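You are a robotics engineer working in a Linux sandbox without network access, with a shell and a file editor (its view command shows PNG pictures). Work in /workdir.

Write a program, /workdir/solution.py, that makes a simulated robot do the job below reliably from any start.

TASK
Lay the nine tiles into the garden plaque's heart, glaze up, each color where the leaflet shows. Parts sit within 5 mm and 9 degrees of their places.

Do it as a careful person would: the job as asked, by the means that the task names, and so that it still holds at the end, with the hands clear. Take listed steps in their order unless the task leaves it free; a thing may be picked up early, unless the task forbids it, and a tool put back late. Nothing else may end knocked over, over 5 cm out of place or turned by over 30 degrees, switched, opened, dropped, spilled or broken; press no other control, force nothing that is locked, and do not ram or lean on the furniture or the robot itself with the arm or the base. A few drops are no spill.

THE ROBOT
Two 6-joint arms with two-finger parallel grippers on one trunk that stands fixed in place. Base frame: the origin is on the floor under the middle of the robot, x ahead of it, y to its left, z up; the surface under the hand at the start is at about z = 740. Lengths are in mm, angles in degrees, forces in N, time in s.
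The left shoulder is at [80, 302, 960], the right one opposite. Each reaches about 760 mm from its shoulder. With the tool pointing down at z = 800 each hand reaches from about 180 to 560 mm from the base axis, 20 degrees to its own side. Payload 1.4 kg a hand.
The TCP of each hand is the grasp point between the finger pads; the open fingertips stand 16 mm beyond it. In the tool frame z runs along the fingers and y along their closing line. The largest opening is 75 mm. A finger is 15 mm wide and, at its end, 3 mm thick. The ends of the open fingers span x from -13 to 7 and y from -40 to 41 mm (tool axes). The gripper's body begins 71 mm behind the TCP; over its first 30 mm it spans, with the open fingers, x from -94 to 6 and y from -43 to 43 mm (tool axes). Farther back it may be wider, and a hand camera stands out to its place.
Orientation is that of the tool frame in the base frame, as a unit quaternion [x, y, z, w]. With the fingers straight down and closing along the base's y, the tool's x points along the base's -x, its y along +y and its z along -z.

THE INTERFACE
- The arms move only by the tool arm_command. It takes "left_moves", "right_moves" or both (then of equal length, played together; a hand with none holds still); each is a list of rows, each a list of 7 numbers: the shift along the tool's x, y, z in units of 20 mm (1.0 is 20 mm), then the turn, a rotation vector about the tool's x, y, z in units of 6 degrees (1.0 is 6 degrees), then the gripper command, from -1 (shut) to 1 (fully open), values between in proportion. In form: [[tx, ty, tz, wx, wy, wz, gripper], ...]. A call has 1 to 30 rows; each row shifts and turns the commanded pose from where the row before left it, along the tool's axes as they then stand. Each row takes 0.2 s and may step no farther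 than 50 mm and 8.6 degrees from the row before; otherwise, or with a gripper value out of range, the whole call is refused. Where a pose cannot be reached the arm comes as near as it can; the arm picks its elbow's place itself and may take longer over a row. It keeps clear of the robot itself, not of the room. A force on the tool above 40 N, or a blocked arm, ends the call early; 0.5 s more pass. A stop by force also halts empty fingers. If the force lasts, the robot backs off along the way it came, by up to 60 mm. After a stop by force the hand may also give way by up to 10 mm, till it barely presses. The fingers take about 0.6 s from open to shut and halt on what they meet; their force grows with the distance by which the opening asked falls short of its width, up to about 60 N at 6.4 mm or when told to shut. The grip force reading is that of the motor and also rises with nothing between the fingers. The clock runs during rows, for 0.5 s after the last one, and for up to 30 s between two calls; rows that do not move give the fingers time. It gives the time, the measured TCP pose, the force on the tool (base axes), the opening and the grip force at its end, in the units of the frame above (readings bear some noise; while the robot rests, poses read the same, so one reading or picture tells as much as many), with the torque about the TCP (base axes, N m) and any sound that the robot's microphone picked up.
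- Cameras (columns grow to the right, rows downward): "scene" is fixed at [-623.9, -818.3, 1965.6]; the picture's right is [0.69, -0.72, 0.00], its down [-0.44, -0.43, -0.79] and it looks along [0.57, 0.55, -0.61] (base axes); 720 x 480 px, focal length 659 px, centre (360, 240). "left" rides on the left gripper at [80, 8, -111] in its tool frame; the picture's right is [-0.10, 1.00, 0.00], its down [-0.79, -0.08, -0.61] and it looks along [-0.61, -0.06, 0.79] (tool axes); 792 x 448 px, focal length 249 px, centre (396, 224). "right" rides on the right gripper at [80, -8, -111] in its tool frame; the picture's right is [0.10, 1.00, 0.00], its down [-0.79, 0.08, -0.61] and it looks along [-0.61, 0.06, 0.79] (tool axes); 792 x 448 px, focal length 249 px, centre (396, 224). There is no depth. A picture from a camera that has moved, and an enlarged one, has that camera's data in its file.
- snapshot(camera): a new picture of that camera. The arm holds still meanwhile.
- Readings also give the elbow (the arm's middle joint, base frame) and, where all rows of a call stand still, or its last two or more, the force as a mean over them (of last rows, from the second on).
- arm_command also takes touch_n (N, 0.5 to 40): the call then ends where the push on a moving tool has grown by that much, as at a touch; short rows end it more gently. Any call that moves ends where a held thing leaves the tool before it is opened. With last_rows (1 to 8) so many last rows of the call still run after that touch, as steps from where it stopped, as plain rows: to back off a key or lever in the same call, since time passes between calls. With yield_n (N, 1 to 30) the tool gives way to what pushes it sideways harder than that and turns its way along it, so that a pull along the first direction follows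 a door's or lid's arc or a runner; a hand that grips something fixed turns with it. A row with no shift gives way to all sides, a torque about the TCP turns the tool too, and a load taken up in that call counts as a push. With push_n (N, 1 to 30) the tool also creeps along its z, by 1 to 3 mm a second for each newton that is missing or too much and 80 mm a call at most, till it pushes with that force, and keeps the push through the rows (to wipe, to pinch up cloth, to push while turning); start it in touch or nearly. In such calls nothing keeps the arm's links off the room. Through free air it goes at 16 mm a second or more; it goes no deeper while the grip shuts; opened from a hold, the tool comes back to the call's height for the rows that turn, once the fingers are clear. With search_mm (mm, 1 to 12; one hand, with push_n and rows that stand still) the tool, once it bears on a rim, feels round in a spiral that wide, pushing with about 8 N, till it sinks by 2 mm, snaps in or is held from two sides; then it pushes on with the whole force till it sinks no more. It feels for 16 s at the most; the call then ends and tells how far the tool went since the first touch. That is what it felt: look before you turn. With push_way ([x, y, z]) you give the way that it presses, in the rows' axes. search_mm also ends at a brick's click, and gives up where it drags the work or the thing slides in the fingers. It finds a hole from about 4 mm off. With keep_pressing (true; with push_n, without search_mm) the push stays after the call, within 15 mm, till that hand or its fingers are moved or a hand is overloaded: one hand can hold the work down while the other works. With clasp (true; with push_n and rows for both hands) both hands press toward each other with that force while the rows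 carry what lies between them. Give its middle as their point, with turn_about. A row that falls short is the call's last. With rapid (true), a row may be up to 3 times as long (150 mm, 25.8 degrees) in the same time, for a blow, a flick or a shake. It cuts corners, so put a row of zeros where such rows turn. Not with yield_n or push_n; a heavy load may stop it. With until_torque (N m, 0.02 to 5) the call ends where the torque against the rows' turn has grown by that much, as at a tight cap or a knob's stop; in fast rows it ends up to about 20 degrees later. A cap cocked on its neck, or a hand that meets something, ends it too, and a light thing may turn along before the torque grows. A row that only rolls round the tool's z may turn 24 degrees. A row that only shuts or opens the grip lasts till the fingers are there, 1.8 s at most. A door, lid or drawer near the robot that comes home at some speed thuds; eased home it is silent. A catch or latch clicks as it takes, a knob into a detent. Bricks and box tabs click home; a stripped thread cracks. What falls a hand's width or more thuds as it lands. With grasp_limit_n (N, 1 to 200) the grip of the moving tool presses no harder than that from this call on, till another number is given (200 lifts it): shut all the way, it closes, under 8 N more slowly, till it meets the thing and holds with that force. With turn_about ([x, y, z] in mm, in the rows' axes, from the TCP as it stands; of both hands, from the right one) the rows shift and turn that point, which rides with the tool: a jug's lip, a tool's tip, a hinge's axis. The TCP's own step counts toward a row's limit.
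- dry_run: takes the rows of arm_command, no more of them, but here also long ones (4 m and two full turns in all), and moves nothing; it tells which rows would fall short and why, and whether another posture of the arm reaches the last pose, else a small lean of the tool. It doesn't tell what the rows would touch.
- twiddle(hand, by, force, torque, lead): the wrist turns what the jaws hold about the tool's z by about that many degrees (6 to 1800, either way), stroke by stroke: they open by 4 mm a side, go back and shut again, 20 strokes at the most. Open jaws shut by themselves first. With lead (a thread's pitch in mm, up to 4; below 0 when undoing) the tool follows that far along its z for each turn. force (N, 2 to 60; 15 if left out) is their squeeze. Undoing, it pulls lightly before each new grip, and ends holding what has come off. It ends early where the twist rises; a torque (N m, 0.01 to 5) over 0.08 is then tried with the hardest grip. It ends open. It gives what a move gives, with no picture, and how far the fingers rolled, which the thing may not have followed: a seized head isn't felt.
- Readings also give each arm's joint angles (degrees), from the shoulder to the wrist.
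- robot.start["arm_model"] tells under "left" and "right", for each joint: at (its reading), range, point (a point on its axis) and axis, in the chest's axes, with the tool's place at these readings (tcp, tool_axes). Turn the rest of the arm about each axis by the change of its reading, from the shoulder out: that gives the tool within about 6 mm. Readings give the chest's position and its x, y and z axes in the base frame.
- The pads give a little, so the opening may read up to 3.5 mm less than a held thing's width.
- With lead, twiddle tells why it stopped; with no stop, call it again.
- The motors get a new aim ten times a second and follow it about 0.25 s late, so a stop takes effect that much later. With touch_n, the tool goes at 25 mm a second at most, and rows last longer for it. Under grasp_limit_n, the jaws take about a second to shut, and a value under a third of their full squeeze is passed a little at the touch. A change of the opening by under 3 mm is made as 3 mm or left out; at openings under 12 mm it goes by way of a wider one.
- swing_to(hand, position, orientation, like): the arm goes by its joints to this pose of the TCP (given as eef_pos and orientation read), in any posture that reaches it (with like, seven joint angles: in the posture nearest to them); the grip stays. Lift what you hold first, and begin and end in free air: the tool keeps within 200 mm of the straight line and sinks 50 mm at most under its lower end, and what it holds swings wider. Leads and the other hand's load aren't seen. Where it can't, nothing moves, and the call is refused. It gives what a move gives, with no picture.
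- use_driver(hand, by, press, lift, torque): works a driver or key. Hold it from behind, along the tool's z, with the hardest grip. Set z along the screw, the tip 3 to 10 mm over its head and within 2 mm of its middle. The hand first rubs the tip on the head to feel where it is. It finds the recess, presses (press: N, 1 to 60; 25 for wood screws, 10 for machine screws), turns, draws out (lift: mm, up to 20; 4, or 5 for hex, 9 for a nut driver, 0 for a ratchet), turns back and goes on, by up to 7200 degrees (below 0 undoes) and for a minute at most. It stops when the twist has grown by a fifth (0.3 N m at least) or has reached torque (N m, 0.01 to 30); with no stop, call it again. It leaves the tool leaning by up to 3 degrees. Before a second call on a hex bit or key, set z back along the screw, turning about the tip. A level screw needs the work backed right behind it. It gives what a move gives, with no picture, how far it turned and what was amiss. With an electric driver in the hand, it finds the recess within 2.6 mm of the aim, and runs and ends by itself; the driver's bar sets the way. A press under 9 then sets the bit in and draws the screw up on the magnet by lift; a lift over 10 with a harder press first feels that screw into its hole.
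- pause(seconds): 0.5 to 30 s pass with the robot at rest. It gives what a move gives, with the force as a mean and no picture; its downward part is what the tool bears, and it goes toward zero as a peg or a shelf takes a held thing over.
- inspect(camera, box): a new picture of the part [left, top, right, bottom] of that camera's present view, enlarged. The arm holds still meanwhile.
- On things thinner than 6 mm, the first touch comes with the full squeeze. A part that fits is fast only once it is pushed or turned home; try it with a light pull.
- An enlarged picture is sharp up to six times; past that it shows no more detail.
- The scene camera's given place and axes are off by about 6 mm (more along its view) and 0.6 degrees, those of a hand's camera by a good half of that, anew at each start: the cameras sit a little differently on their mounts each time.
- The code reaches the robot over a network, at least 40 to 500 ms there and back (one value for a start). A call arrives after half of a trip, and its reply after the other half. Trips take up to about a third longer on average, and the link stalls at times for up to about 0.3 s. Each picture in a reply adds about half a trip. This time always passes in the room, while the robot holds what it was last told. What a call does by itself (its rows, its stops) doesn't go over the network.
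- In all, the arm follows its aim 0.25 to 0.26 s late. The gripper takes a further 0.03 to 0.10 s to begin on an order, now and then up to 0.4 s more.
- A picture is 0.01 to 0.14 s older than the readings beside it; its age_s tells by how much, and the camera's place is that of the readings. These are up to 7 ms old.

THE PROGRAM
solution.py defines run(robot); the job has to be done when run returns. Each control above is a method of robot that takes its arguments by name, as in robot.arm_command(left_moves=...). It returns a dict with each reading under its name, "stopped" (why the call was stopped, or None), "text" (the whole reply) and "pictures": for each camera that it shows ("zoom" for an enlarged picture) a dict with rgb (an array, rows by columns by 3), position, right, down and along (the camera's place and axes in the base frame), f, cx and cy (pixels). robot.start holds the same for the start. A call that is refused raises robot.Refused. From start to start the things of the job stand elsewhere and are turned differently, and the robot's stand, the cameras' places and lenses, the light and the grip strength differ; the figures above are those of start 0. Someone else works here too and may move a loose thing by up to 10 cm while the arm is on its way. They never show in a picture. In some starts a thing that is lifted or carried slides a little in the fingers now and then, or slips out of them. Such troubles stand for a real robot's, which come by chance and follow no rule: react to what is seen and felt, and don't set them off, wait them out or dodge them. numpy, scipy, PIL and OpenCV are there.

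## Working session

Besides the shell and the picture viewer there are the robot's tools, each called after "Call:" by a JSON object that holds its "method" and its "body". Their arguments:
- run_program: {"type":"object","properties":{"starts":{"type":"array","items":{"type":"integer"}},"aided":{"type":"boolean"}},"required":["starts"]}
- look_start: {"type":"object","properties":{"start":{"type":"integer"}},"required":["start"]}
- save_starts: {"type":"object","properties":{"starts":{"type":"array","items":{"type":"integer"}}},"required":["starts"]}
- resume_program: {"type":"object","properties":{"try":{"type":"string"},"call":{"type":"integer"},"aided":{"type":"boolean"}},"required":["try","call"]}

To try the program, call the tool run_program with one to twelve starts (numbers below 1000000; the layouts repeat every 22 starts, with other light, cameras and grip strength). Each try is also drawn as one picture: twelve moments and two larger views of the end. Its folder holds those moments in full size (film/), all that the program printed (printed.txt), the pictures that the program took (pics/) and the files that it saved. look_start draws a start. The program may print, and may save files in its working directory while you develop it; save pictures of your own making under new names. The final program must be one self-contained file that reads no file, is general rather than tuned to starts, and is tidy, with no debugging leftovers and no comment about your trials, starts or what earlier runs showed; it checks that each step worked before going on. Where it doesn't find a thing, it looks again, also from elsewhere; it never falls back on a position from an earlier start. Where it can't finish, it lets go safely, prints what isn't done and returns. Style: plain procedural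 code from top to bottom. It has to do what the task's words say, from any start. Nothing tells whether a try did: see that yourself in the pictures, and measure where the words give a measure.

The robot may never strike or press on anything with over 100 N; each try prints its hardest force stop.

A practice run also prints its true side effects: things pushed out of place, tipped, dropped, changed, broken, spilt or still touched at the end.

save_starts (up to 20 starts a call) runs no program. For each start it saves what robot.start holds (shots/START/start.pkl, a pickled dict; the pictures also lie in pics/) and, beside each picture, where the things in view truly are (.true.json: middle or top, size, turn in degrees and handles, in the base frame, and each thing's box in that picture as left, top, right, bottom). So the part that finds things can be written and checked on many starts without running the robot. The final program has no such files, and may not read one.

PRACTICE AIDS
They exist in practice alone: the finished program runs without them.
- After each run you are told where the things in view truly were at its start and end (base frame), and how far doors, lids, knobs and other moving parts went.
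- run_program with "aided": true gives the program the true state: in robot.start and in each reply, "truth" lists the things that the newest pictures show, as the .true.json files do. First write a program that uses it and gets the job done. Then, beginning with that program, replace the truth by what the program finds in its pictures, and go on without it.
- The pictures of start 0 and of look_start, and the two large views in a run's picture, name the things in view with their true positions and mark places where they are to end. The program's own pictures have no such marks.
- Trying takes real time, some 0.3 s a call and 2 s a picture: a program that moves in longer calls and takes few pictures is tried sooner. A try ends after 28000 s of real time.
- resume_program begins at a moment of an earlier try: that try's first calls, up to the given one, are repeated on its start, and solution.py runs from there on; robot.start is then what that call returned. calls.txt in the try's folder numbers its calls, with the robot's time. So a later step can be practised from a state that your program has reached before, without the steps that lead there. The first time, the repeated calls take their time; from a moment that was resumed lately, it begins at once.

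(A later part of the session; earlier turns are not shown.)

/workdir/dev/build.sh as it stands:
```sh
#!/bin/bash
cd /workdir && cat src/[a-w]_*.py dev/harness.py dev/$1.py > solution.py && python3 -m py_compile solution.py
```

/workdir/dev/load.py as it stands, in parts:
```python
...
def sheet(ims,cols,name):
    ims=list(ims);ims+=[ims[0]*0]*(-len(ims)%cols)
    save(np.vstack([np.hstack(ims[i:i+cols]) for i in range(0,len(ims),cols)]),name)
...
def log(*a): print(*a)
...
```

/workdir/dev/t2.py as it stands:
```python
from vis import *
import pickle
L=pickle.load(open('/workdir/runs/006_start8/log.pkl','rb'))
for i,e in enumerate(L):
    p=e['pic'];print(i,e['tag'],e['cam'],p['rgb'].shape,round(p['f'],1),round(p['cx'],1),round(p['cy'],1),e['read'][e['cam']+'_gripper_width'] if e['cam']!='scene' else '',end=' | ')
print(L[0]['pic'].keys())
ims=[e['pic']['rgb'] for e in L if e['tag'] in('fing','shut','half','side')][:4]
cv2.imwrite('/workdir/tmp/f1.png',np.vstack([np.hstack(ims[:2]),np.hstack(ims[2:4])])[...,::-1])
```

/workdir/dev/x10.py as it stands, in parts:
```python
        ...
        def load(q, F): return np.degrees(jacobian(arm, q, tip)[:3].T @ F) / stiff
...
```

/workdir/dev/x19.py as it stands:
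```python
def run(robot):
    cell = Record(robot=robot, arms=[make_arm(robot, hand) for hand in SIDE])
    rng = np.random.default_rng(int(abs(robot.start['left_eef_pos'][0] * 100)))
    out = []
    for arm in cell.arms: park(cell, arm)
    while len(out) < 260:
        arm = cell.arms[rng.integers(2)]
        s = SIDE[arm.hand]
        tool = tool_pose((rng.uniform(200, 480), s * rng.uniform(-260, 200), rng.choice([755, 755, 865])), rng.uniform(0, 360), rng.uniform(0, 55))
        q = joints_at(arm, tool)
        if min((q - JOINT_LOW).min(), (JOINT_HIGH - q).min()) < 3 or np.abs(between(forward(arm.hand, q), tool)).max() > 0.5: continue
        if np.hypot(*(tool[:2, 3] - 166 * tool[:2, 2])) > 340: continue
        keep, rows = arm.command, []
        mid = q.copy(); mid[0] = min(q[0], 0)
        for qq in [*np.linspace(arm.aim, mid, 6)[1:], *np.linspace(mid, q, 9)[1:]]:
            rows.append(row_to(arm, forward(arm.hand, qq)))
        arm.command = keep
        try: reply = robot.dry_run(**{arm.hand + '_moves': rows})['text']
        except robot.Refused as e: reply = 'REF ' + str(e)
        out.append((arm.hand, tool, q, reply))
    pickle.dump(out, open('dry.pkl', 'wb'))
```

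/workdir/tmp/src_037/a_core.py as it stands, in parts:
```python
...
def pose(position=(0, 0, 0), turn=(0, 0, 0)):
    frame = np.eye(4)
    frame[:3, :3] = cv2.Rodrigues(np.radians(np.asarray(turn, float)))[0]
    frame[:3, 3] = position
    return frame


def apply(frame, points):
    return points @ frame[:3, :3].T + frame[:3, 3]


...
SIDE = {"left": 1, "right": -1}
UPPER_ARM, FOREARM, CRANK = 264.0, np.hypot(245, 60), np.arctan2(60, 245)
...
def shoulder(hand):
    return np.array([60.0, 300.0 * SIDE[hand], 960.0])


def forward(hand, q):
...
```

Call:
{"method": "run_program", "body": {"starts": [1,2,3,4,5,6], "aided": true}}

```text
start 1: the program crashed; ended at 6 s after 1 calls; force stops 0; side effects: none; picture: runs/038_start1/film.png
truly, at the start (base frame, mm): teal mosaic tile middle [458.0, 222.0, 747.0], turned -165.0 degrees; orange mosaic tile middle [585.0, 304.0, 747.0], turned -124.0 degrees; green mosaic tile middle [552.0, 171.0, 747.0], turned -132.0 degrees; yellow mosaic tile middle [634.0, 167.0, 747.0], turned -161.0 degrees; pink mosaic tile middle [369.0, 264.0, 747.0], turned 166.0 degrees; blue mosaic tile middle [287.0, -51.0, 747.0], turned 82.0 degrees; red mosaic tile middle [603.0, -331.0, 747.0], turned -76.0 degrees; purple mosaic tile middle [388.0, -213.0, 747.0], turned -3.0 degrees; white mosaic tile middle [495.0, -229.0, 747.0], turned -11.0 degrees; garden plaque middle [515.0, 0.0, 749.0], turned -90.0 degrees
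truly, at the end (base frame, mm): teal mosaic tile middle [458.0, 222.0, 747.0], turned -165.0 degrees; orange mosaic tile middle [585.0, 304.0, 747.0], turned -124.0 degrees; green mosaic tile middle [552.0, 171.0, 747.0], turned -132.0 degrees; yellow mosaic tile middle [634.0, 167.0, 747.0], turned -161.0 degrees; pink mosaic tile middle [369.0, 264.0, 747.0], turned 166.0 degrees; blue mosaic tile middle [287.0, -51.0, 747.0], turned 82.0 degrees; red mosaic tile middle [603.0, -331.0, 747.0], turned -76.0 degrees; purple mosaic tile middle [388.0, -213.0, 747.0], turned -3.0 degrees; white mosaic tile middle [495.0, -229.0, 747.0], turned -11.0 degrees; garden plaque middle [515.0, 0.0, 749.0], turned -90.0 degrees
Traceback (most recent call last):
  File "solution.py", line 1849, in run
    for arm in cell.arms: park(cell, arm)
                          ~~~~^^^^^^^^^^^
  File "solution.py", line 781, in park
    travel(cell, arm, tool_pose((300, 500 * SIDE[arm.hand], 950), 30 * SIDE[arm.hand], 0))
    ~~~~~~^^^^^^^^^^^^^^^^^^^^^^^^^^^^^^^^^^^^^^^^^^^^^^^^^^^^^^^^^^^^^^^^^^^^^^^^^^^^^^^^
  File "solution.py", line 725, in travel
    send(cell, arm, aims + aims[-1:] * 2)
    ~~~~^^^^^^^^^^^^^^^^^^^^^^^^^^^^^^^^^
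  File "solution.py", line 1802, in send
    DEV.moves.append(dict(t=DEV.t, call=DEV.calls, hand=arm.hand, q0=q, aim0=aim, q=arm.q, aim=arm.aim, n=len(aims), width=arm.width, force=DEV.reply[arm.hand + '_ft_force'], by=traceback.extract_stack()[-2].name + '/' + traceback.extract_stack()[-3].name))
                                                                                                                                            ~~~~~~~~~^^^^^^^^^^^^^^^^^^^^^^^^
TypeError: 'NoneType' object is not subscriptable

start 2: the program crashed; ended at 3 s after 1 calls; force stops 0; side effects: none; picture: runs/038_start2/film.png
truly, at the start (base frame, mm): teal mosaic tile middle [530.0, 76.0, 747.0], turned -105.0 degrees; orange mosaic tile middle [329.0, 172.0, 747.0], turned 168.0 degrees; green mosaic tile middle [646.0, 65.0, 747.0], turned -9.0 degrees; yellow mosaic tile middle [581.0, 252.0, 747.0], turned -36.0 degrees; pink mosaic tile middle [492.0, 181.0, 747.0], turned 70.0 degrees; blue mosaic tile middle [280.0, -222.0, 747.0], turned 119.0 degrees; red mosaic tile middle [405.0, -327.0, 747.0], turned 36.0 degrees; purple mosaic tile middle [248.0, -359.0, 747.0], turned 67.0 degrees; white mosaic tile middle [545.0, -294.0, 747.0], turned 23.0 degrees; garden plaque middle [515.0, -100.0, 749.0], turned -90.0 degrees
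truly, at the end (base frame, mm): teal mosaic tile middle [530.0, 76.0, 747.0], turned -105.0 degrees; orange mosaic tile middle [329.0, 172.0, 747.0], turned 168.0 degrees; green mosaic tile middle [646.0, 65.0, 747.0], turned -9.0 degrees; yellow mosaic tile middle [581.0, 252.0, 747.0], turned -36.0 degrees; pink mosaic tile middle [492.0, 181.0, 747.0], turned 70.0 degrees; blue mosaic tile middle [280.0, -222.0, 747.0], turned 119.0 degrees; red mosaic tile middle [405.0, -327.0, 747.0], turned 36.0 degrees; purple mosaic tile middle [248.0, -359.0, 747.0], turned 67.0 degrees; white mosaic tile middle [545.0, -294.0, 747.0], turned 23.0 degrees; garden plaque middle [515.0, -100.0, 749.0], turned -90.0 degrees
Traceback (most recent call last):
  File "solution.py", line 1849, in run
    for arm in cell.arms: park(cell, arm)
                          ~~~~^^^^^^^^^^^
  File "solution.py", line 781, in park
    travel(cell, arm, tool_pose((300, 500 * SIDE[arm.hand], 950), 30 * SIDE[arm.hand], 0))
    ~~~~~~^^^^^^^^^^^^^^^^^^^^^^^^^^^^^^^^^^^^^^^^^^^^^^^^^^^^^^^^^^^^^^^^^^^^^^^^^^^^^^^^
  File "solution.py", line 725, in travel
    send(cell, arm, aims + aims[-1:] * 2)
    ~~~~^^^^^^^^^^^^^^^^^^^^^^^^^^^^^^^^^
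  File "solution.py", line 1802, in send
    DEV.moves.append(dict(t=DEV.t, call=DEV.calls, hand=arm.hand, q0=q, aim0=aim, q=arm.q, aim=arm.aim, n=len(aims), width=arm.width, force=DEV.reply[arm.hand + '_ft_force'], by=traceback.extract_stack()[-2].name + '/' + traceback.extract_stack()[-3].name))
                                                                                                                                            ~~~~~~~~~^^^^^^^^^^^^^^^^^^^^^^^^
TypeError: 'NoneType' object is not subscriptable

start 3: the program crashed; ended at 3 s after 1 calls; force stops 0; side effects: none; picture: runs/038_start3/film.png
truly, at the start (base frame, mm): teal mosaic tile middle [562.0, 161.0, 747.0], turned 89.0 degrees; orange mosaic tile middle [560.0, 329.0, 747.0], turned 66.0 degrees; green mosaic tile middle [321.0, 184.0, 747.0], turned -86.0 degrees; yellow mosaic tile middle [752.0, 206.0, 747.0], turned -123.0 degrees; pink mosaic tile middle [455.0, 347.0, 747.0], turned -41.0 degrees; blue mosaic tile middle [337.0, -144.0, 747.0], turned 107.0 degrees; red mosaic tile middle [545.0, -374.0, 747.0], turned 2.0 degrees; purple mosaic tile middle [512.0, -268.0, 747.0], turned 89.0 degrees; white mosaic tile middle [760.0, -371.0, 747.0], turned 59.0 degrees; green candle jar middle [515.0, -665.0, 771.0], turned -90.0 degrees; purple candle jar middle [565.0, -580.0, 771.0], turned -90.0 degrees
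truly, at the end (base frame, mm): teal mosaic tile middle [562.0, 161.0, 747.0], turned 89.0 degrees; orange mosaic tile middle [560.0, 329.0, 747.0], turned 66.0 degrees; green mosaic tile middle [321.0, 184.0, 747.0], turned -86.0 degrees; yellow mosaic tile middle [752.0, 206.0, 747.0], turned -123.0 degrees; pink mosaic tile middle [455.0, 347.0, 747.0], turned -41.0 degrees; blue mosaic tile middle [337.0, -144.0, 747.0], turned 107.0 degrees; red mosaic tile middle [545.0, -374.0, 747.0], turned 2.0 degrees; purple mosaic tile middle [512.0, -268.0, 747.0], turned 89.0 degrees; white mosaic tile middle [760.0, -371.0, 747.0], turned 59.0 degrees; green candle jar middle [515.0, -665.0, 771.0], turned -90.0 degrees; purple candle jar middle [565.0, -580.0, 771.0], turned -90.0 degrees
Traceback (most recent call last):
  File "solution.py", line 1849, in run
    for arm in cell.arms: park(cell, arm)
                          ~~~~^^^^^^^^^^^
  File "solution.py", line 781, in park
    travel(cell, arm, tool_pose((300, 500 * SIDE[arm.hand], 950), 30 * SIDE[arm.hand], 0))
    ~~~~~~^^^^^^^^^^^^^^^^^^^^^^^^^^^^^^^^^^^^^^^^^^^^^^^^^^^^^^^^^^^^^^^^^^^^^^^^^^^^^^^^
  File "solution.py", line 725, in travel
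    send(cell, arm, aims + aims[-1:] * 2)
    ~~~~^^^^^^^^^^^^^^^^^^^^^^^^^^^^^^^^^
  File "solution.py", line 1802, in send
    DEV.moves.append(dict(t=DEV.t, call=DEV.calls, hand=arm.hand, q0=q, aim0=aim, q=arm.q, aim=arm.aim, n=len(aims), width=arm.width, force=DEV.reply[arm.hand + '_ft_force'], by=traceback.extract_stack()[-2].name + '/' + traceback.extract_stack()[-3].name))
                                                                                                                                            ~~~~~~~~~^^^^^^^^^^^^^^^^^^^^^^^^
TypeError: 'NoneType' object is not subscriptable

start 4: the program crashed; ended at 6 s after 1 calls; force stops 0; side effects: none; picture: runs/038_start4/film.png
truly, at the start (base frame, mm): teal mosaic tile middle [528.0, 143.0, 747.0], turned -155.0 degrees; orange mosaic tile middle [333.0, 183.0, 747.0], turned 155.0 degrees; green mosaic tile middle [472.0, 277.0, 747.0], turned 100.0 degrees; yellow mosaic tile middle [604.0, 334.0, 747.0], turned 66.0 degrees; pink mosaic tile middle [470.0, 360.0, 747.0], turned -175.0 degrees; blue mosaic tile middle [525.0, -245.0, 747.0], turned 168.0 degrees; red mosaic tile middle [436.0, -410.0, 747.0], turned 76.0 degrees; purple mosaic tile middle [548.0, -399.0, 747.0], turned -141.0 degrees; white mosaic tile middle [639.0, -318.0, 747.0], turned 97.0 degrees; garden plaque middle [565.0, -50.0, 749.0], turned -90.0 degrees; purple candle jar middle [565.0, -580.0, 771.0], turned -90.0 degrees; green candle jar middle [515.0, -665.0, 771.0], turned -90.0 degrees
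truly, at the end (base frame, mm): teal mosaic tile middle [528.0, 143.0, 747.0], turned -155.0 degrees; orange mosaic tile middle [333.0, 183.0, 747.0], turned 155.0 degrees; green mosaic tile middle [472.0, 277.0, 747.0], turned 100.0 degrees; yellow mosaic tile middle [604.0, 334.0, 747.0], turned 66.0 degrees; pink mosaic tile middle [470.0, 360.0, 747.0], turned -175.0 degrees; blue mosaic tile middle [525.0, -245.0, 747.0], turned 168.0 degrees; red mosaic tile middle [436.0, -410.0, 747.0], turned 76.0 degrees; purple mosaic tile middle [548.0, -399.0, 747.0], turned -141.0 degrees; white mosaic tile middle [639.0, -318.0, 747.0], turned 97.0 degrees; purple candle jar middle [565.0, -580.0, 771.0], turned -90.0 degrees; green candle jar middle [515.0, -665.0, 771.0], turned -90.0 degrees
Traceback (most recent call last):
  File "solution.py", line 1849, in run
    for arm in cell.arms: park(cell, arm)
                          ~~~~^^^^^^^^^^^
  File "solution.py", line 781, in park
    travel(cell, arm, tool_pose((300, 500 * SIDE[arm.hand], 950), 30 * SIDE[arm.hand], 0))
    ~~~~~~^^^^^^^^^^^^^^^^^^^^^^^^^^^^^^^^^^^^^^^^^^^^^^^^^^^^^^^^^^^^^^^^^^^^^^^^^^^^^^^^
  File "solution.py", line 725, in travel
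    send(cell, arm, aims + aims[-1:] * 2)
    ~~~~^^^^^^^^^^^^^^^^^^^^^^^^^^^^^^^^^
  File "solution.py", line 1802, in send
    DEV.moves.append(dict(t=DEV.t, call=DEV.calls, hand=arm.hand, q0=q, aim0=aim, q=arm.q, aim=arm.aim, n=len(aims), width=arm.width, force=DEV.reply[arm.hand + '_ft_force'], by=traceback.extract_stack()[-2].name + '/' + traceback.extract_stack()[-3].name))
                                                                                                                                            ~~~~~~~~~^^^^^^^^^^^^^^^^^^^^^^^^
TypeError: 'NoneType' object is not subscriptable

start 5: the program crashed; ended at 4 s after 1 calls; force stops 0; side effects: none; picture: runs/038_start5/film.png
truly, at the start (base frame, mm): teal mosaic tile middle [619.0, 323.0, 747.0], turned 44.0 degrees; orange mosaic tile middle [499.0, 406.0, 747.0], turned 145.0 degrees; green mosaic tile middle [341.0, 250.0, 747.0], turned -69.0 degrees; yellow mosaic tile middle [344.0, 174.0, 747.0], turned -13.0 degrees; pink mosaic tile middle [360.0, 504.0, 747.0], turned 157.0 degrees; blue mosaic tile middle [483.0, -116.0, 747.0], turned -179.0 degrees; red mosaic tile middle [528.0, -310.0, 747.0], turned 84.0 degrees; purple mosaic tile middle [362.0, -114.0, 747.0], turned 169.0 degrees; white mosaic tile middle [637.0, -167.0, 747.0], turned -44.0 degrees; green candle jar middle [465.0, -565.0, 771.0], turned -90.0 degrees; purple candle jar middle [515.0, -480.0, 771.0], turned -90.0 degrees; blue candle jar middle [560.0, -565.0, 771.0], turned -90.0 degrees; wick bar middle [575.0, -650.0, 748.0], turned 2.0 degrees; wick bar middle [580.0, -698.0, 748.0], turned -1.0 degrees
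truly, at the end (base frame, mm): teal mosaic tile middle [619.0, 323.0, 747.0], turned 44.0 degrees; orange mosaic tile middle [499.0, 406.0, 747.0], turned 145.0 degrees; green mosaic tile middle [341.0, 250.0, 747.0], turned -69.0 degrees; yellow mosaic tile middle [344.0, 174.0, 747.0], turned -13.0 degrees; pink mosaic tile middle [360.0, 504.0, 747.0], turned 157.0 degrees; blue mosaic tile middle [483.0, -116.0, 747.0], turned -179.0 degrees; red mosaic tile middle [528.0, -310.0, 747.0], turned 84.0 degrees; purple mosaic tile middle [362.0, -114.0, 747.0], turned 169.0 degrees; white mosaic tile middle [637.0, -167.0, 747.0], turned -44.0 degrees; green candle jar middle [465.0, -565.0, 771.0], turned -90.0 degrees; purple candle jar middle [515.0, -480.0, 771.0], turned -90.0 degrees; blue candle jar middle [560.0, -565.0, 771.0], turned -90.0 degrees; wick bar middle [575.0, -650.0, 748.0], turned 2.0 degrees; wick bar middle [580.0, -698.0, 748.0], turned -1.0 degrees
Traceback (most recent call last):
  File "solution.py", line 1849, in run
    for arm in cell.arms: park(cell, arm)
                          ~~~~^^^^^^^^^^^
  File "solution.py", line 781, in park
    travel(cell, arm, tool_pose((300, 500 * SIDE[arm.hand], 950), 30 * SIDE[arm.hand], 0))
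    ~~~~~~^^^^^^^^^^^^^^^^^^^^^^^^^^^^^^^^^^^^^^^^^^^^^^^^^^^^^^^^^^^^^^^^^^^^^^^^^^^^^^^^
  File "solution.py", line 725, in travel
    send(cell, arm, aims + aims[-1:] * 2)
    ~~~~^^^^^^^^^^^^^^^^^^^^^^^^^^^^^^^^^
  File "solution.py", line 1802, in send
    DEV.moves.append(dict(t=DEV.t, call=DEV.calls, hand=arm.hand, q0=q, aim0=aim, q=arm.q, aim=arm.aim, n=len(aims), width=arm.width, force=DEV.reply[arm.hand + '_ft_force'], by=traceback.extract_stack()[-2].name + '/' + traceback.extract_stack()[-3].name))
                                                                                                                                            ~~~~~~~~~^^^^^^^^^^^^^^^^^^^^^^^^
TypeError: 'NoneType' object is not subscriptable

start 6: the program crashed; ended at 4 s after 1 calls; force stops 0; side effects: none; picture: runs/038_start6/film.png
truly, at the start (base frame, mm): teal mosaic tile middle [337.0, 279.0, 747.0], turned -78.0 degrees; orange mosaic tile middle [640.0, 537.0, 747.0], turned 39.0 degrees; green mosaic tile middle [569.0, 353.0, 747.0], turned 96.0 degrees; yellow mosaic tile middle [700.0, 442.0, 747.0], turned -159.0 degrees; pink mosaic tile middle [446.0, 554.0, 747.0], turned 50.0 degrees; blue mosaic tile middle [554.0, -79.0, 747.0], turned -173.0 degrees; red mosaic tile middle [305.0, -201.0, 747.0], turned 88.0 degrees; purple mosaic tile middle [441.0, -223.0, 747.0], turned -133.0 degrees; white mosaic tile middle [590.0, -162.0, 747.0], turned 148.0 degrees; garden plaque middle [515.0, 100.0, 749.0], turned -90.0 degrees
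truly, at the end (base frame, mm): teal mosaic tile middle [337.0, 279.0, 747.0], turned -78.0 degrees; orange mosaic tile middle [640.0, 537.0, 747.0], turned 39.0 degrees; green mosaic tile middle [569.0, 353.0, 747.0], turned 96.0 degrees; yellow mosaic tile middle [700.0, 442.0, 747.0], turned -159.0 degrees; pink mosaic tile middle [446.0, 554.0, 747.0], turned 50.0 degrees; blue mosaic tile middle [554.0, -79.0, 747.0], turned -173.0 degrees; red mosaic tile middle [305.0, -201.0, 747.0], turned 88.0 degrees; purple mosaic tile middle [441.0, -223.0, 747.0], turned -133.0 degrees; white mosaic tile middle [590.0, -162.0, 747.0], turned 148.0 degrees; garden plaque middle [515.0, 100.0, 749.0], turned -90.0 degrees
Traceback (most recent call last):
  File "solution.py", line 1849, in run
    for arm in cell.arms: park(cell, arm)
                          ~~~~^^^^^^^^^^^
  File "solution.py", line 781, in park
    travel(cell, arm, tool_pose((300, 500 * SIDE[arm.hand], 950), 30 * SIDE[arm.hand], 0))
    ~~~~~~^^^^^^^^^^^^^^^^^^^^^^^^^^^^^^^^^^^^^^^^^^^^^^^^^^^^^^^^^^^^^^^^^^^^^^^^^^^^^^^^
  File "solution.py", line 725, in travel
    send(cell, arm, aims + aims[-1:] * 2)
    ~~~~^^^^^^^^^^^^^^^^^^^^^^^^^^^^^^^^^
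  File "solution.py", line 1802, in send
    DEV.moves.append(dict(t=DEV.t, call=DEV.calls, hand=arm.hand, q0=q, aim0=aim, q=arm.q, aim=arm.aim, n=len(aims), width=arm.width, force=DEV.reply[arm.hand + '_ft_force'], by=traceback.extract_stack()[-2].name + '/' + traceback.extract_stack()[-3].name))
                                                                                                                                            ~~~~~~~~~^^^^^^^^^^^^^^^^^^^^^^^^
TypeError: 'NoneType' object is not subscriptable
```

```bash
cd /workdir; sed -i 's/^    rng = np.random/    begin(cell)\n    rng = np.random/; s/len(out) < 260/len(out) < 450/' dev/x19.py; dev/build.sh x19
```

```text
(no output)
```

Call:
{"method": "run_program", "body": {"starts": [2,10], "aided": true}}

```text
start 2: the program ran to its end; ended at 56 s after 452 calls; force stops 0; side effects: none; picture: runs/039_start2/film.png
truly, at the start (base frame, mm): teal mosaic tile middle [530.0, 76.0, 747.0], turned -105.0 degrees; orange mosaic tile middle [329.0, 172.0, 747.0], turned 168.0 degrees; green mosaic tile middle [646.0, 65.0, 747.0], turned -9.0 degrees; yellow mosaic tile middle [581.0, 252.0, 747.0], turned -36.0 degrees; pink mosaic tile middle [492.0, 181.0, 747.0], turned 70.0 degrees; blue mosaic tile middle [280.0, -222.0, 747.0], turned 119.0 degrees; red mosaic tile middle [405.0, -327.0, 747.0], turned 36.0 degrees; purple mosaic tile middle [248.0, -359.0, 747.0], turned 67.0 degrees; white mosaic tile middle [545.0, -294.0, 747.0], turned 23.0 degrees; garden plaque middle [515.0, -100.0, 749.0], turned -90.0 degrees
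truly, at the end (base frame, mm): teal mosaic tile middle [530.0, 76.0, 747.0], turned -105.0 degrees; orange mosaic tile middle [329.0, 172.0, 747.0], turned 168.0 degrees; green mosaic tile middle [646.0, 65.0, 747.0], turned -9.0 degrees; yellow mosaic tile middle [581.0, 252.0, 747.0], turned -36.0 degrees; pink mosaic tile middle [492.0, 181.0, 747.0], turned 70.0 degrees; blue mosaic tile middle [280.0, -222.0, 747.0], turned 119.0 degrees; red mosaic tile middle [405.0, -327.0, 747.0], turned 36.0 degrees; purple mosaic tile middle [248.0, -359.0, 747.0], turned 67.0 degrees; white mosaic tile middle [545.0, -294.0, 747.0], turned 23.0 degrees; purple candle jar middle [515.0, -630.0, 771.0], turned -90.0 degrees; green candle jar middle [465.0, -715.0, 771.0], turned -90.0 degrees; blue candle jar middle [560.0, -715.0, 771.0], turned -90.0 degrees

start 10: the program ran to its end; ended at 42 s after 452 calls; force stops 0; side effects: none; picture: runs/039_start10/film.png
truly, at the start (base frame, mm): teal mosaic tile middle [390.0, 77.0, 747.0], turned -95.0 degrees; orange mosaic tile middle [421.0, 197.0, 747.0], turned 173.0 degrees; green mosaic tile middle [622.0, 102.0, 747.0], turned -87.0 degrees; yellow mosaic tile middle [352.0, -148.0, 747.0], turned -140.0 degrees; pink mosaic tile middle [457.0, 276.0, 747.0], turned -25.0 degrees; blue mosaic tile middle [503.0, -373.0, 747.0], turned -12.0 degrees; red mosaic tile middle [392.0, -505.0, 747.0], turned 157.0 degrees; purple mosaic tile middle [560.0, -288.0, 747.0], turned -163.0 degrees; white mosaic tile middle [516.0, -525.0, 747.0], turned -34.0 degrees; garden plaque middle [515.0, -100.0, 749.0], turned -90.0 degrees; purple candle jar middle [515.0, -630.0, 771.0], turned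 -90.0 degrees
truly, at the end (base frame, mm): teal mosaic tile middle [390.0, 77.0, 747.0], turned -95.0 degrees; orange mosaic tile middle [421.0, 197.0, 747.0], turned 173.0 degrees; green mosaic tile middle [622.0, 102.0, 747.0], turned -87.0 degrees; yellow mosaic tile middle [352.0, -148.0, 747.0], turned -140.0 degrees; pink mosaic tile middle [457.0, 276.0, 747.0], turned -25.0 degrees; blue mosaic tile middle [503.0, -373.0, 747.0], turned -12.0 degrees; red mosaic tile middle [392.0, -505.0, 747.0], turned 157.0 degrees; purple mosaic tile middle [560.0, -288.0, 747.0], turned -163.0 degrees; white mosaic tile middle [516.0, -525.0, 747.0], turned -34.0 degrees; purple candle jar middle [515.0, -630.0, 771.0], turned -90.0 degrees; green candle jar middle [465.0, -715.0, 771.0], turned -90.0 degrees; blue candle jar middle [560.0, -715.0, 771.0], turned -90.0 degrees
```

```bash
cd /workdir; python3 - <<'E'
import pickle,glob,collections,re
D=sum((pickle.load(open(f,'rb')) for f in glob.glob('runs/039*/dry.pkl')),[])
print(len(D))
c=collections.Counter(re.sub(r'[\d.]+','N',d[3])[:330] for d in D)
for k,v in c.most_common(7): print(v,k)
E
```

```text
900
672 every row is in reach
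34 right hand would fall short: row N (row N: the arm would meet the robot's body; short by N mm and N degrees; no clear posture reaches the last pose from here; it does with the tool turned by [-N, N, N] degrees about the base axes)
29 left hand would fall short: row N (row N: the arm would meet the robot's body; short by N mm and N degrees; no clear posture reaches the last pose from here; it does with the tool turned by [-N, N, -N] degrees about the base axes)
25 right hand would fall short: row N (row N: the arm would meet the robot's body; short by N mm and N degrees; no clear posture reaches the last pose from here; it does with the tool turned by [N, N, N] degrees about the base axes)
16 left hand would fall short: row N (row N: the arm would meet the robot's body; short by N mm and N degrees; no clear posture reaches the last pose from here; it does with the tool turned by [-N, N, N] degrees about the base axes)
15 left hand would fall short: row N (row N: the arm would meet the robot's body; short by N mm and N degrees; no clear posture reaches the last pose from here; it does with the tool turned by [N, N, -N] degrees about the base axes)
12 left hand would fall short: row N, N (row N: the arm would meet the robot's body; short by N mm and N degrees; no clear posture reaches the last pose from here)
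```

```bash
cd /workdir/dev; cat > /tmp/t1.py <<'E'
exec(open('load.py').read())
D=sum((pickle.load(open(f,'rb')) for f in glob.glob('/workdir/runs/039*/dry.pkl')),[])
bad=np.array(['would fall short' in d[3] for d in D])
def pts(d):
    hand,tool,q,_=d; s=SIDE[hand]; m=np.array([1,s,1])
    frame = pose(shoulder(hand), (0, 0, -s * q[0])); P=[]
    for position, turn in (((20, 0, 0), (0, q[1] - 90, 0)), ((UPPER_ARM, 0, 0), (0, q[2], 0)),
                           ((245, 0, 60), (0, q[3], 0)), ((74, 0, 0), (0, 0, s * (q[4] - 90))),
                           ((166.3, 0, 0), (-s * q[5], 0, 0)), ((0, 0, -44), (0, 90, 0))):
        frame = frame @ pose(position, turn); P.append(frame[:3,3]*m)
    return P
P=np.array([pts(d) for d in D]); Q=np.array([d[2] for d in D])
room=np.array([np.hypot(*(d[1][:2,3]-166*d[1][:2,2])) for d in D])
import matplotlib; matplotlib.use('Agg'); import matplotlib.pyplot as plt
f,ax=plt.subplots(1,4,figsize=(16,4.6))
for a,k,n in zip(ax,(1,2,3),('elbow','wrist pitch','wrist yaw')):
    a.scatter(P[:,k,0],P[:,k,1],c=np.where(bad,'r','g'),s=7); a.set_title(n); a.set_aspect('equal'); a.grid()
ax[3].scatter(Q[:,0],np.hypot(*(P[:,2,:2]-[60,300]).T),c=np.where(bad,'r','g'),s=7); ax[3].grid()
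plt.tight_layout(); plt.savefig('/workdir/tmp/a.png',dpi=90)
print('bad with room>250',(bad&(room>250)).sum(),'of',(room>250).sum())
E
python3 /tmp/t1.py
```

```text
Traceback (most recent call last):
  File "/tmp/t1.py", line 14, in <module>
    import matplotlib; matplotlib.use('Agg'); import matplotlib.pyplot as plt
    ^^^^^^^^^^^^^^^^^
ModuleNotFoundError: No module named 'matplotlib'
```

View /workdir/tmp/a.png

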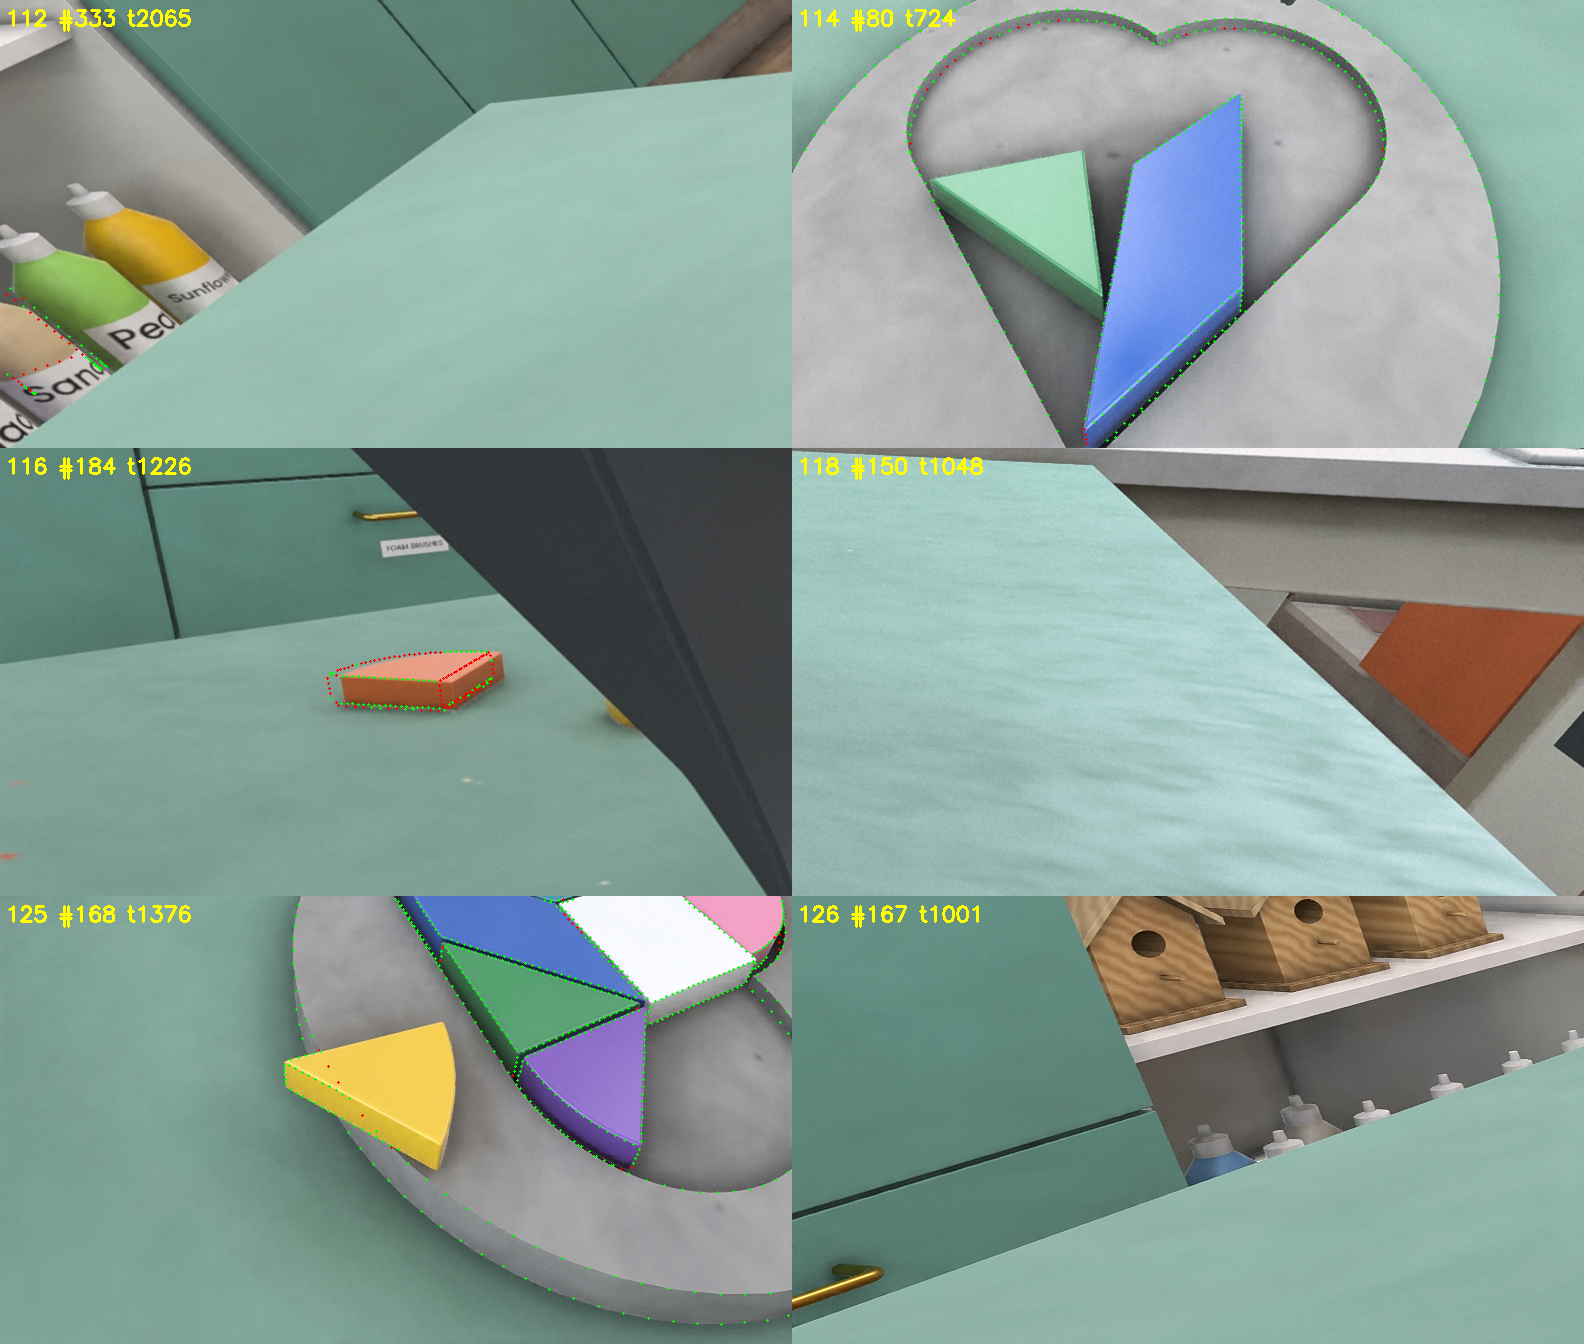

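```bash
cd /workdir/dev; python3 - <<'E'
s=open('/tmp/t1.py').read()
s=s[:s.index('import matplotlib')]+'''
ims=[]
for k in (1,2,3):
    im=np.full((520,440,3),255,np.uint8)
    for g in range(-200,401,50): cv2.line(im,(g+50,0),(g+50,520),(225,225,225) if g%100 else (170,170,170)); cv2.line(im,(0,320-g),(440,320-g),(225,225,225) if g%100 else (170,170,170))
    for p,b in zip(P[:,k],bad): cv2.circle(im,(int(p[0]+50),int(320-p[1])),2,(255,0,0) if b else (0,160,0),-1)
    cv2.circle(im,(50,320),4,(0,0,0),-1); ims.append(im)
sheet(ims,3,'a')
print('bad with room>250',(bad&(room>250)).sum(),'of',(room>250).sum())
'''
open('/tmp/t1.py','w').write(s)
E
python3 /tmp/t1.py
```

```text
bad with room>250 73 of 584
```

View /workdir/tmp/a.png

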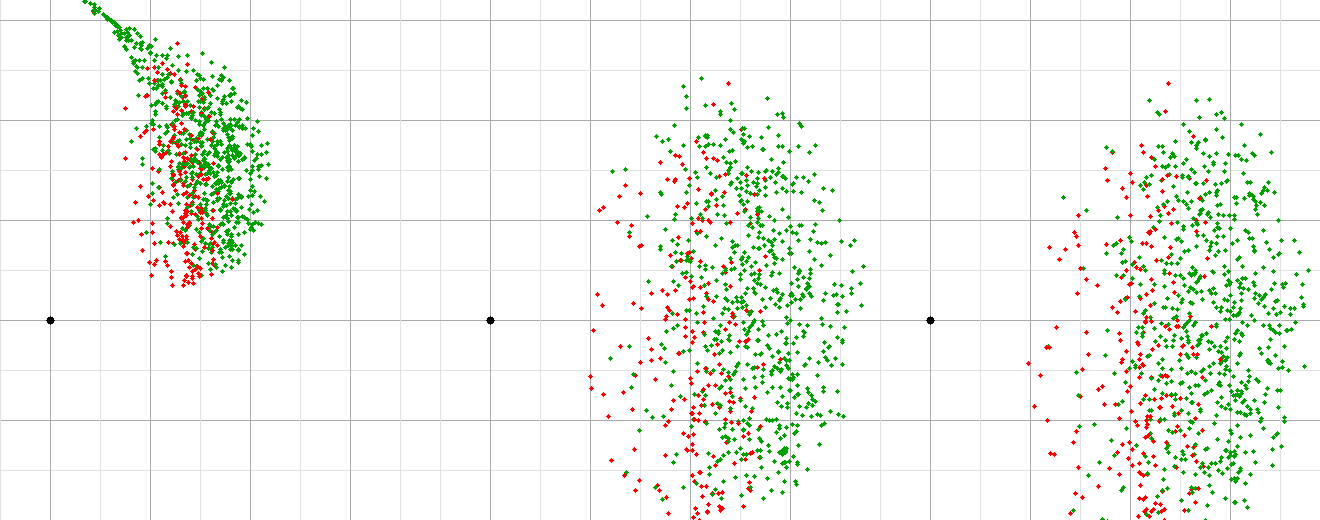

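```bash
cd /workdir/dev; python3 - <<'E'
s=open('/tmp/t1.py').read()
s=s[:s.index('ims=[]')]+'''
T=np.array([d[1] for d in D]); S=np.array([SIDE[d[0]] for d in D]); low=T[:,2,3]<800
print(bad[low].mean(),bad[~low].mean())
for name,sel in (('low',low),('high',~low)):
  res=[]
  for x in range(-140,141,10):
    for z in range(-260,21,10):
        v=(T[sel]@np.array([x,0,z,1.]))[:,0]; b=bad[sel]
        o=np.argsort(v); err=np.cumsum(~b[o])+b.sum()-np.cumsum(b[o]); res.append((int(err.min()),x,z,round(v[o][err.argmin()])))
  print(name,sel.sum(),sorted(res)[:4])
ims=[]
C=(T@np.array([90,0,-120,1.]))[:,:3]*np.c_[S*0+1,S,S*0+1]
for a,b_,off in ((0,1,320),(0,2,1150)):
    im=np.full((560,540,3),255,np.uint8)
    for g in range(-200,1201,50): cv2.line(im,(g+50,0),(g+50,560),(225,225,225) if g%100 else (170,170,170)); cv2.line(im,(0,off-g),(540,off-g),(225,225,225) if g%100 else (170,170,170))
    for p,b in zip(C,bad): cv2.circle(im,(int(p[a]+50),int(off-p[b_])),2,(255,0,0) if b else (0,160,0),-1)
    ims.append(im)
sheet(ims,2,'a')
'''
open('/tmp/t2.py','w').write(s)
E
python3 /tmp/t2.py
```

```text
0.3695652173913043 0.023178807947019868
low 598 [(68, -20, -80, 259), (68, -10, -80, 244), (69, -30, -100, 255), (69, -20, -110, 251)]
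high 302 [(4, 0, 0, 202), (5, -140, -260, 101), (5, -130, -260, 96), (5, -130, -250, 102)]
```

View /workdir/tmp/a.png

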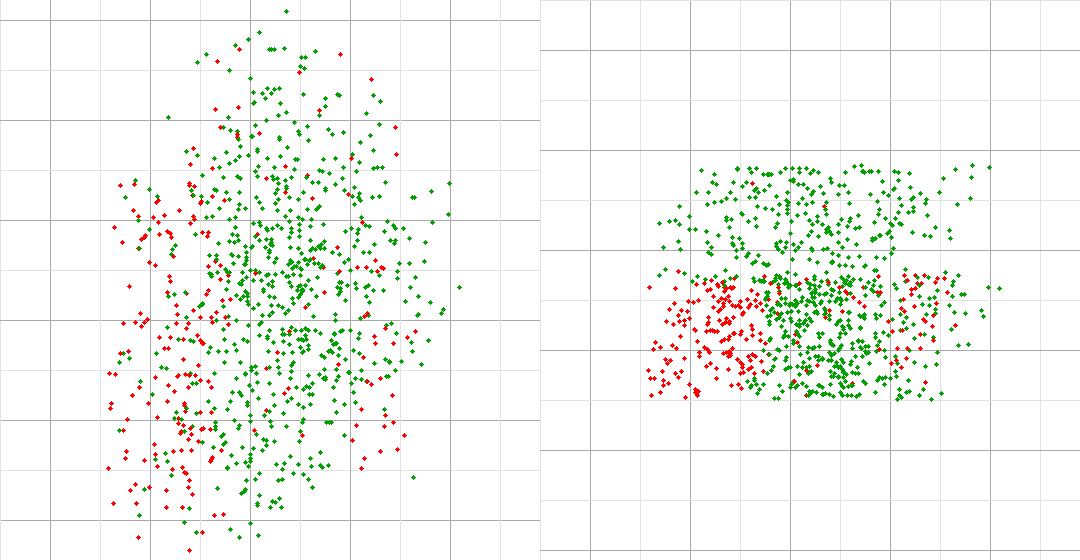

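```bash
cd /workdir/dev; python3 - <<'E'
s=open('/tmp/t1.py').read()
s=s[:s.index('ims=[]')]+'''
T=np.array([d[1] for d in D]); low=T[:,2,3]<800
H=np.array([(97,0,-116),(-92,0,-80),(0,0,15),(-44,0,-166)],float)
def front(T,H): return (T[:,0,:3]@H.T+T[:,0,3:]).min(1)
for Hs in (H[:2],H[:3],H):
    v=front(T,Hs)
    print(len(Hs),[(a,int((bad&low&(v>=a)&(v<a+10)).sum()),int((low&(v>=a)&(v<a+10)).sum())) for a in range(140,260,10)], (bad&(v>260)).sum())
v=front(T,H[:3])
for i in np.where(bad&(v>195))[0][:14]: print(D[i][0],T[i,:3,3],Q[i],round(v[i]),D[i][3][24:110])
'''
open('/tmp/t2.py','w').write(s)
E
python3 /tmp/t2.py
```

```text
2 [(140, 17, 18), (150, 19, 22), (160, 18, 27), (170, 13, 31), (180, 14, 41), (190, 8, 36), (200, 13, 43), (210, 8, 48), (220, 2, 31), (230, 0, 38), (240, 0, 39), (250, 0, 29)] 0
3 [(140, 17, 18), (150, 19, 22), (160, 18, 27), (170, 13, 31), (180, 14, 41), (190, 8, 37), (200, 14, 45), (210, 7, 46), (220, 2, 31), (230, 0, 37), (240, 0, 39), (250, 0, 30)] 0
4 [(140, 17, 18), (150, 19, 22), (160, 18, 27), (170, 13, 31), (180, 14, 41), (190, 8, 37), (200, 14, 45), (210, 7, 46), (220, 2, 31), (230, 0, 37), (240, 0, 39), (250, 0, 30)] 0
right [265.41  90.24 755.  ] [ 67.38  54.51  77.12  48.33  89.91 -64.59] 204 ort: row 13 (row 13: the arm would meet the robot's body; short by 8.0 mm and 1.0 degr
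right [236.91  48.84 755.  ] [ 63.77  40.25 103.38  26.75  82.06 -39.15] 220 ort: row 13 (row 13: the arm would meet the robot's body; short by 8.0 mm and 1.0 degr
right [221.55 236.09 755.  ] [ 72.49  76.03  33.73  53.61  79.89 -30.43] 207 ort: row 13 (row 13: the arm would meet the robot's body; short by 21.0 mm and 2.0 deg
left [229.67 -53.48 755.  ] [ 61.84  30.91 127.1   -9.36  79.88 -16.08] 207 rt: row 13 (row 13: the arm would meet the robot's body; short by 6.0 mm and 1.0 degre
right [229.31 -14.87 755.  ] [ 55.12  28.61 125.37  16.24  68.41 -64.9 ] 202 ort: row 13 (row 13: the arm would meet the robot's body; short by 23.0 mm and 4.0 deg
left [262.44 -72.03 755.  ] [ 63.3   47.03  90.3   42.07  79.76 -86.63] 196 rt: row 13 (row 13: the arm would meet the robot's body; short by 5.0 mm and 1.0 degre
right [ 200.45 -105.85  865.  ] [ 27.42  -8.46 148.8   28.32  36.78 -75.94] 196 ort: row 13 (row 13: the arm would meet the robot's body; short by 8.0 mm and 2.0 degr
right [214.19 143.48 755.  ] [ 72.28  65.15  55.64  56.78  89.16 -18.99] 212 ort: row 13 (row 13: the arm would meet the robot's body; short by 16.0 mm and 2.0 deg
right [247.09  45.04 755.  ] [ 58.21  39.09 105.84  28.27  68.24 -72.18] 211 ort: row 13 (row 13: the arm would meet the robot's body; short by 6.0 mm and 1.0 degr
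left [205.34  85.95 755.  ] [ 59.32  23.95 133.37  18.38  87.21 -32.93] 202 rt: row 13 (row 13: the arm would meet the robot's body; short by 28.0 mm and 6.0 degr
left [200.09 -14.97 755.  ] [ 51.63  28.92 139.46 -15.93  47.91 -52.11] 195 rt: row 13 (row 13: the arm would meet the robot's body; short by 32.0 mm and 6.0 degr
left [210.78 -91.11 755.  ] [ 66.79  35.87 115.71   0.69  79.82 -18.58] 206 rt: row 13 (row 13: the arm would meet the robot's body; short by 23.0 mm and 3.0 degr
left [ 205.11 -177.72  755.  ] [ 68.6   45.2  103.86  -6.85  70.46 -23.34] 203 rt: row 13 (row 13: the arm would meet the robot's body; short by 29.0 mm and 3.0 degr
left [229.02 -84.64 755.  ] [ 65.67  43.11  98.1   26.95  77.89 -45.02] 205 rt: row 13 (row 13: the arm would meet the robot's body; short by 22.0 mm and 3.0 degr
```

```bash
cd /workdir/dev; python3 - <<'E'
s=open('/tmp/t1.py').read()
s=s[:s.index('ims=[]')]+'''
T=np.array([d[1] for d in D]); low=T[:,2,3]<800
T,b=T[low],bad[low]
def front(H): return (T[:,0,:3]@H.T+T[:,0,3:]).min(1)
def err(v):
    o=np.argsort(v); e=np.cumsum(~b[o])+b.sum()-np.cumsum(b[o]); return int(e.min()),round(v[o][e.argmin()])
rng=np.random.default_rng(0)
def mk(p): return np.array([(p[0],0,p[1]),(p[2],p[3],p[4]),(p[2],-p[3],p[4])])
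p=np.array([97,-116,-60,70,-90.]); best=err(front(mk(p)))
for i in range(20000):
    c=p+rng.normal(0,1,5)*rng.choice([3,10,25]); e=err(front(mk(c)))
    if e[0]<=best[0]: p,best=c,e
print(p,best)
p=np.round(p/5)*5; v=front(mk(p)); print(p,[(a,int((b&(v>=a)&(v<a+10)).sum()),int(((v>=a)&(v<a+10)).sum())) for a in range(100,240,10)], (b&(v>240)).sum())
'''
open('/tmp/t2.py','w').write(s)
E
python3 /tmp/t2.py
```

```text
[  79.85 -100.19  -82.23   42.47  -52.22] (18, 181)
[  80. -100.  -80.   40.  -50.] [(100, 11, 11), (110, 10, 10), (120, 11, 11), (130, 22, 22), (140, 26, 27), (150, 40, 41), (160, 23, 23), (170, 38, 42), (180, 15, 35), (190, 7, 47), (200, 0, 39), (210, 0, 34), (220, 0, 43), (230, 0, 35)] 0
```

```bash
cd /workdir/dev; cat > /tmp/t3.py <<'E'
exec(open('load.py').read())
H=np.array([(80,0,-100),(-80,40,-50),(-80,-40,-50.)])
rows=[]
for f in glob.glob('/workdir/runs/03[3457]_*/log.pkl'):
    R=pickle.load(open(f,'rb'))
    for m in R['moves']:
        t=forward(m['hand'],m['aim'])
        if t[2,3]<775:
            p=apply(t,H); k=p[:,0].argmin()
            if p[k,0]<205: rows.append((f.split('/')[-2],m['hand'],round(p[k,0]/10)*10,round(p[k,1]/20)*20,k))
import collections
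for k,v in sorted(collections.Counter(rows).items(),key=lambda a:a[0][3]): print(k,v)
E
python3 /tmp/t3.py
```

```text
('037_start112', 'right', 190, -400, np.int64(0)) 2
('037_start112', 'right', 200, -200, np.int64(0)) 4
('035_start112', 'right', 200, -200, np.int64(0)) 4
('037_start121', 'left', 180, -60, np.int64(2)) 1
```

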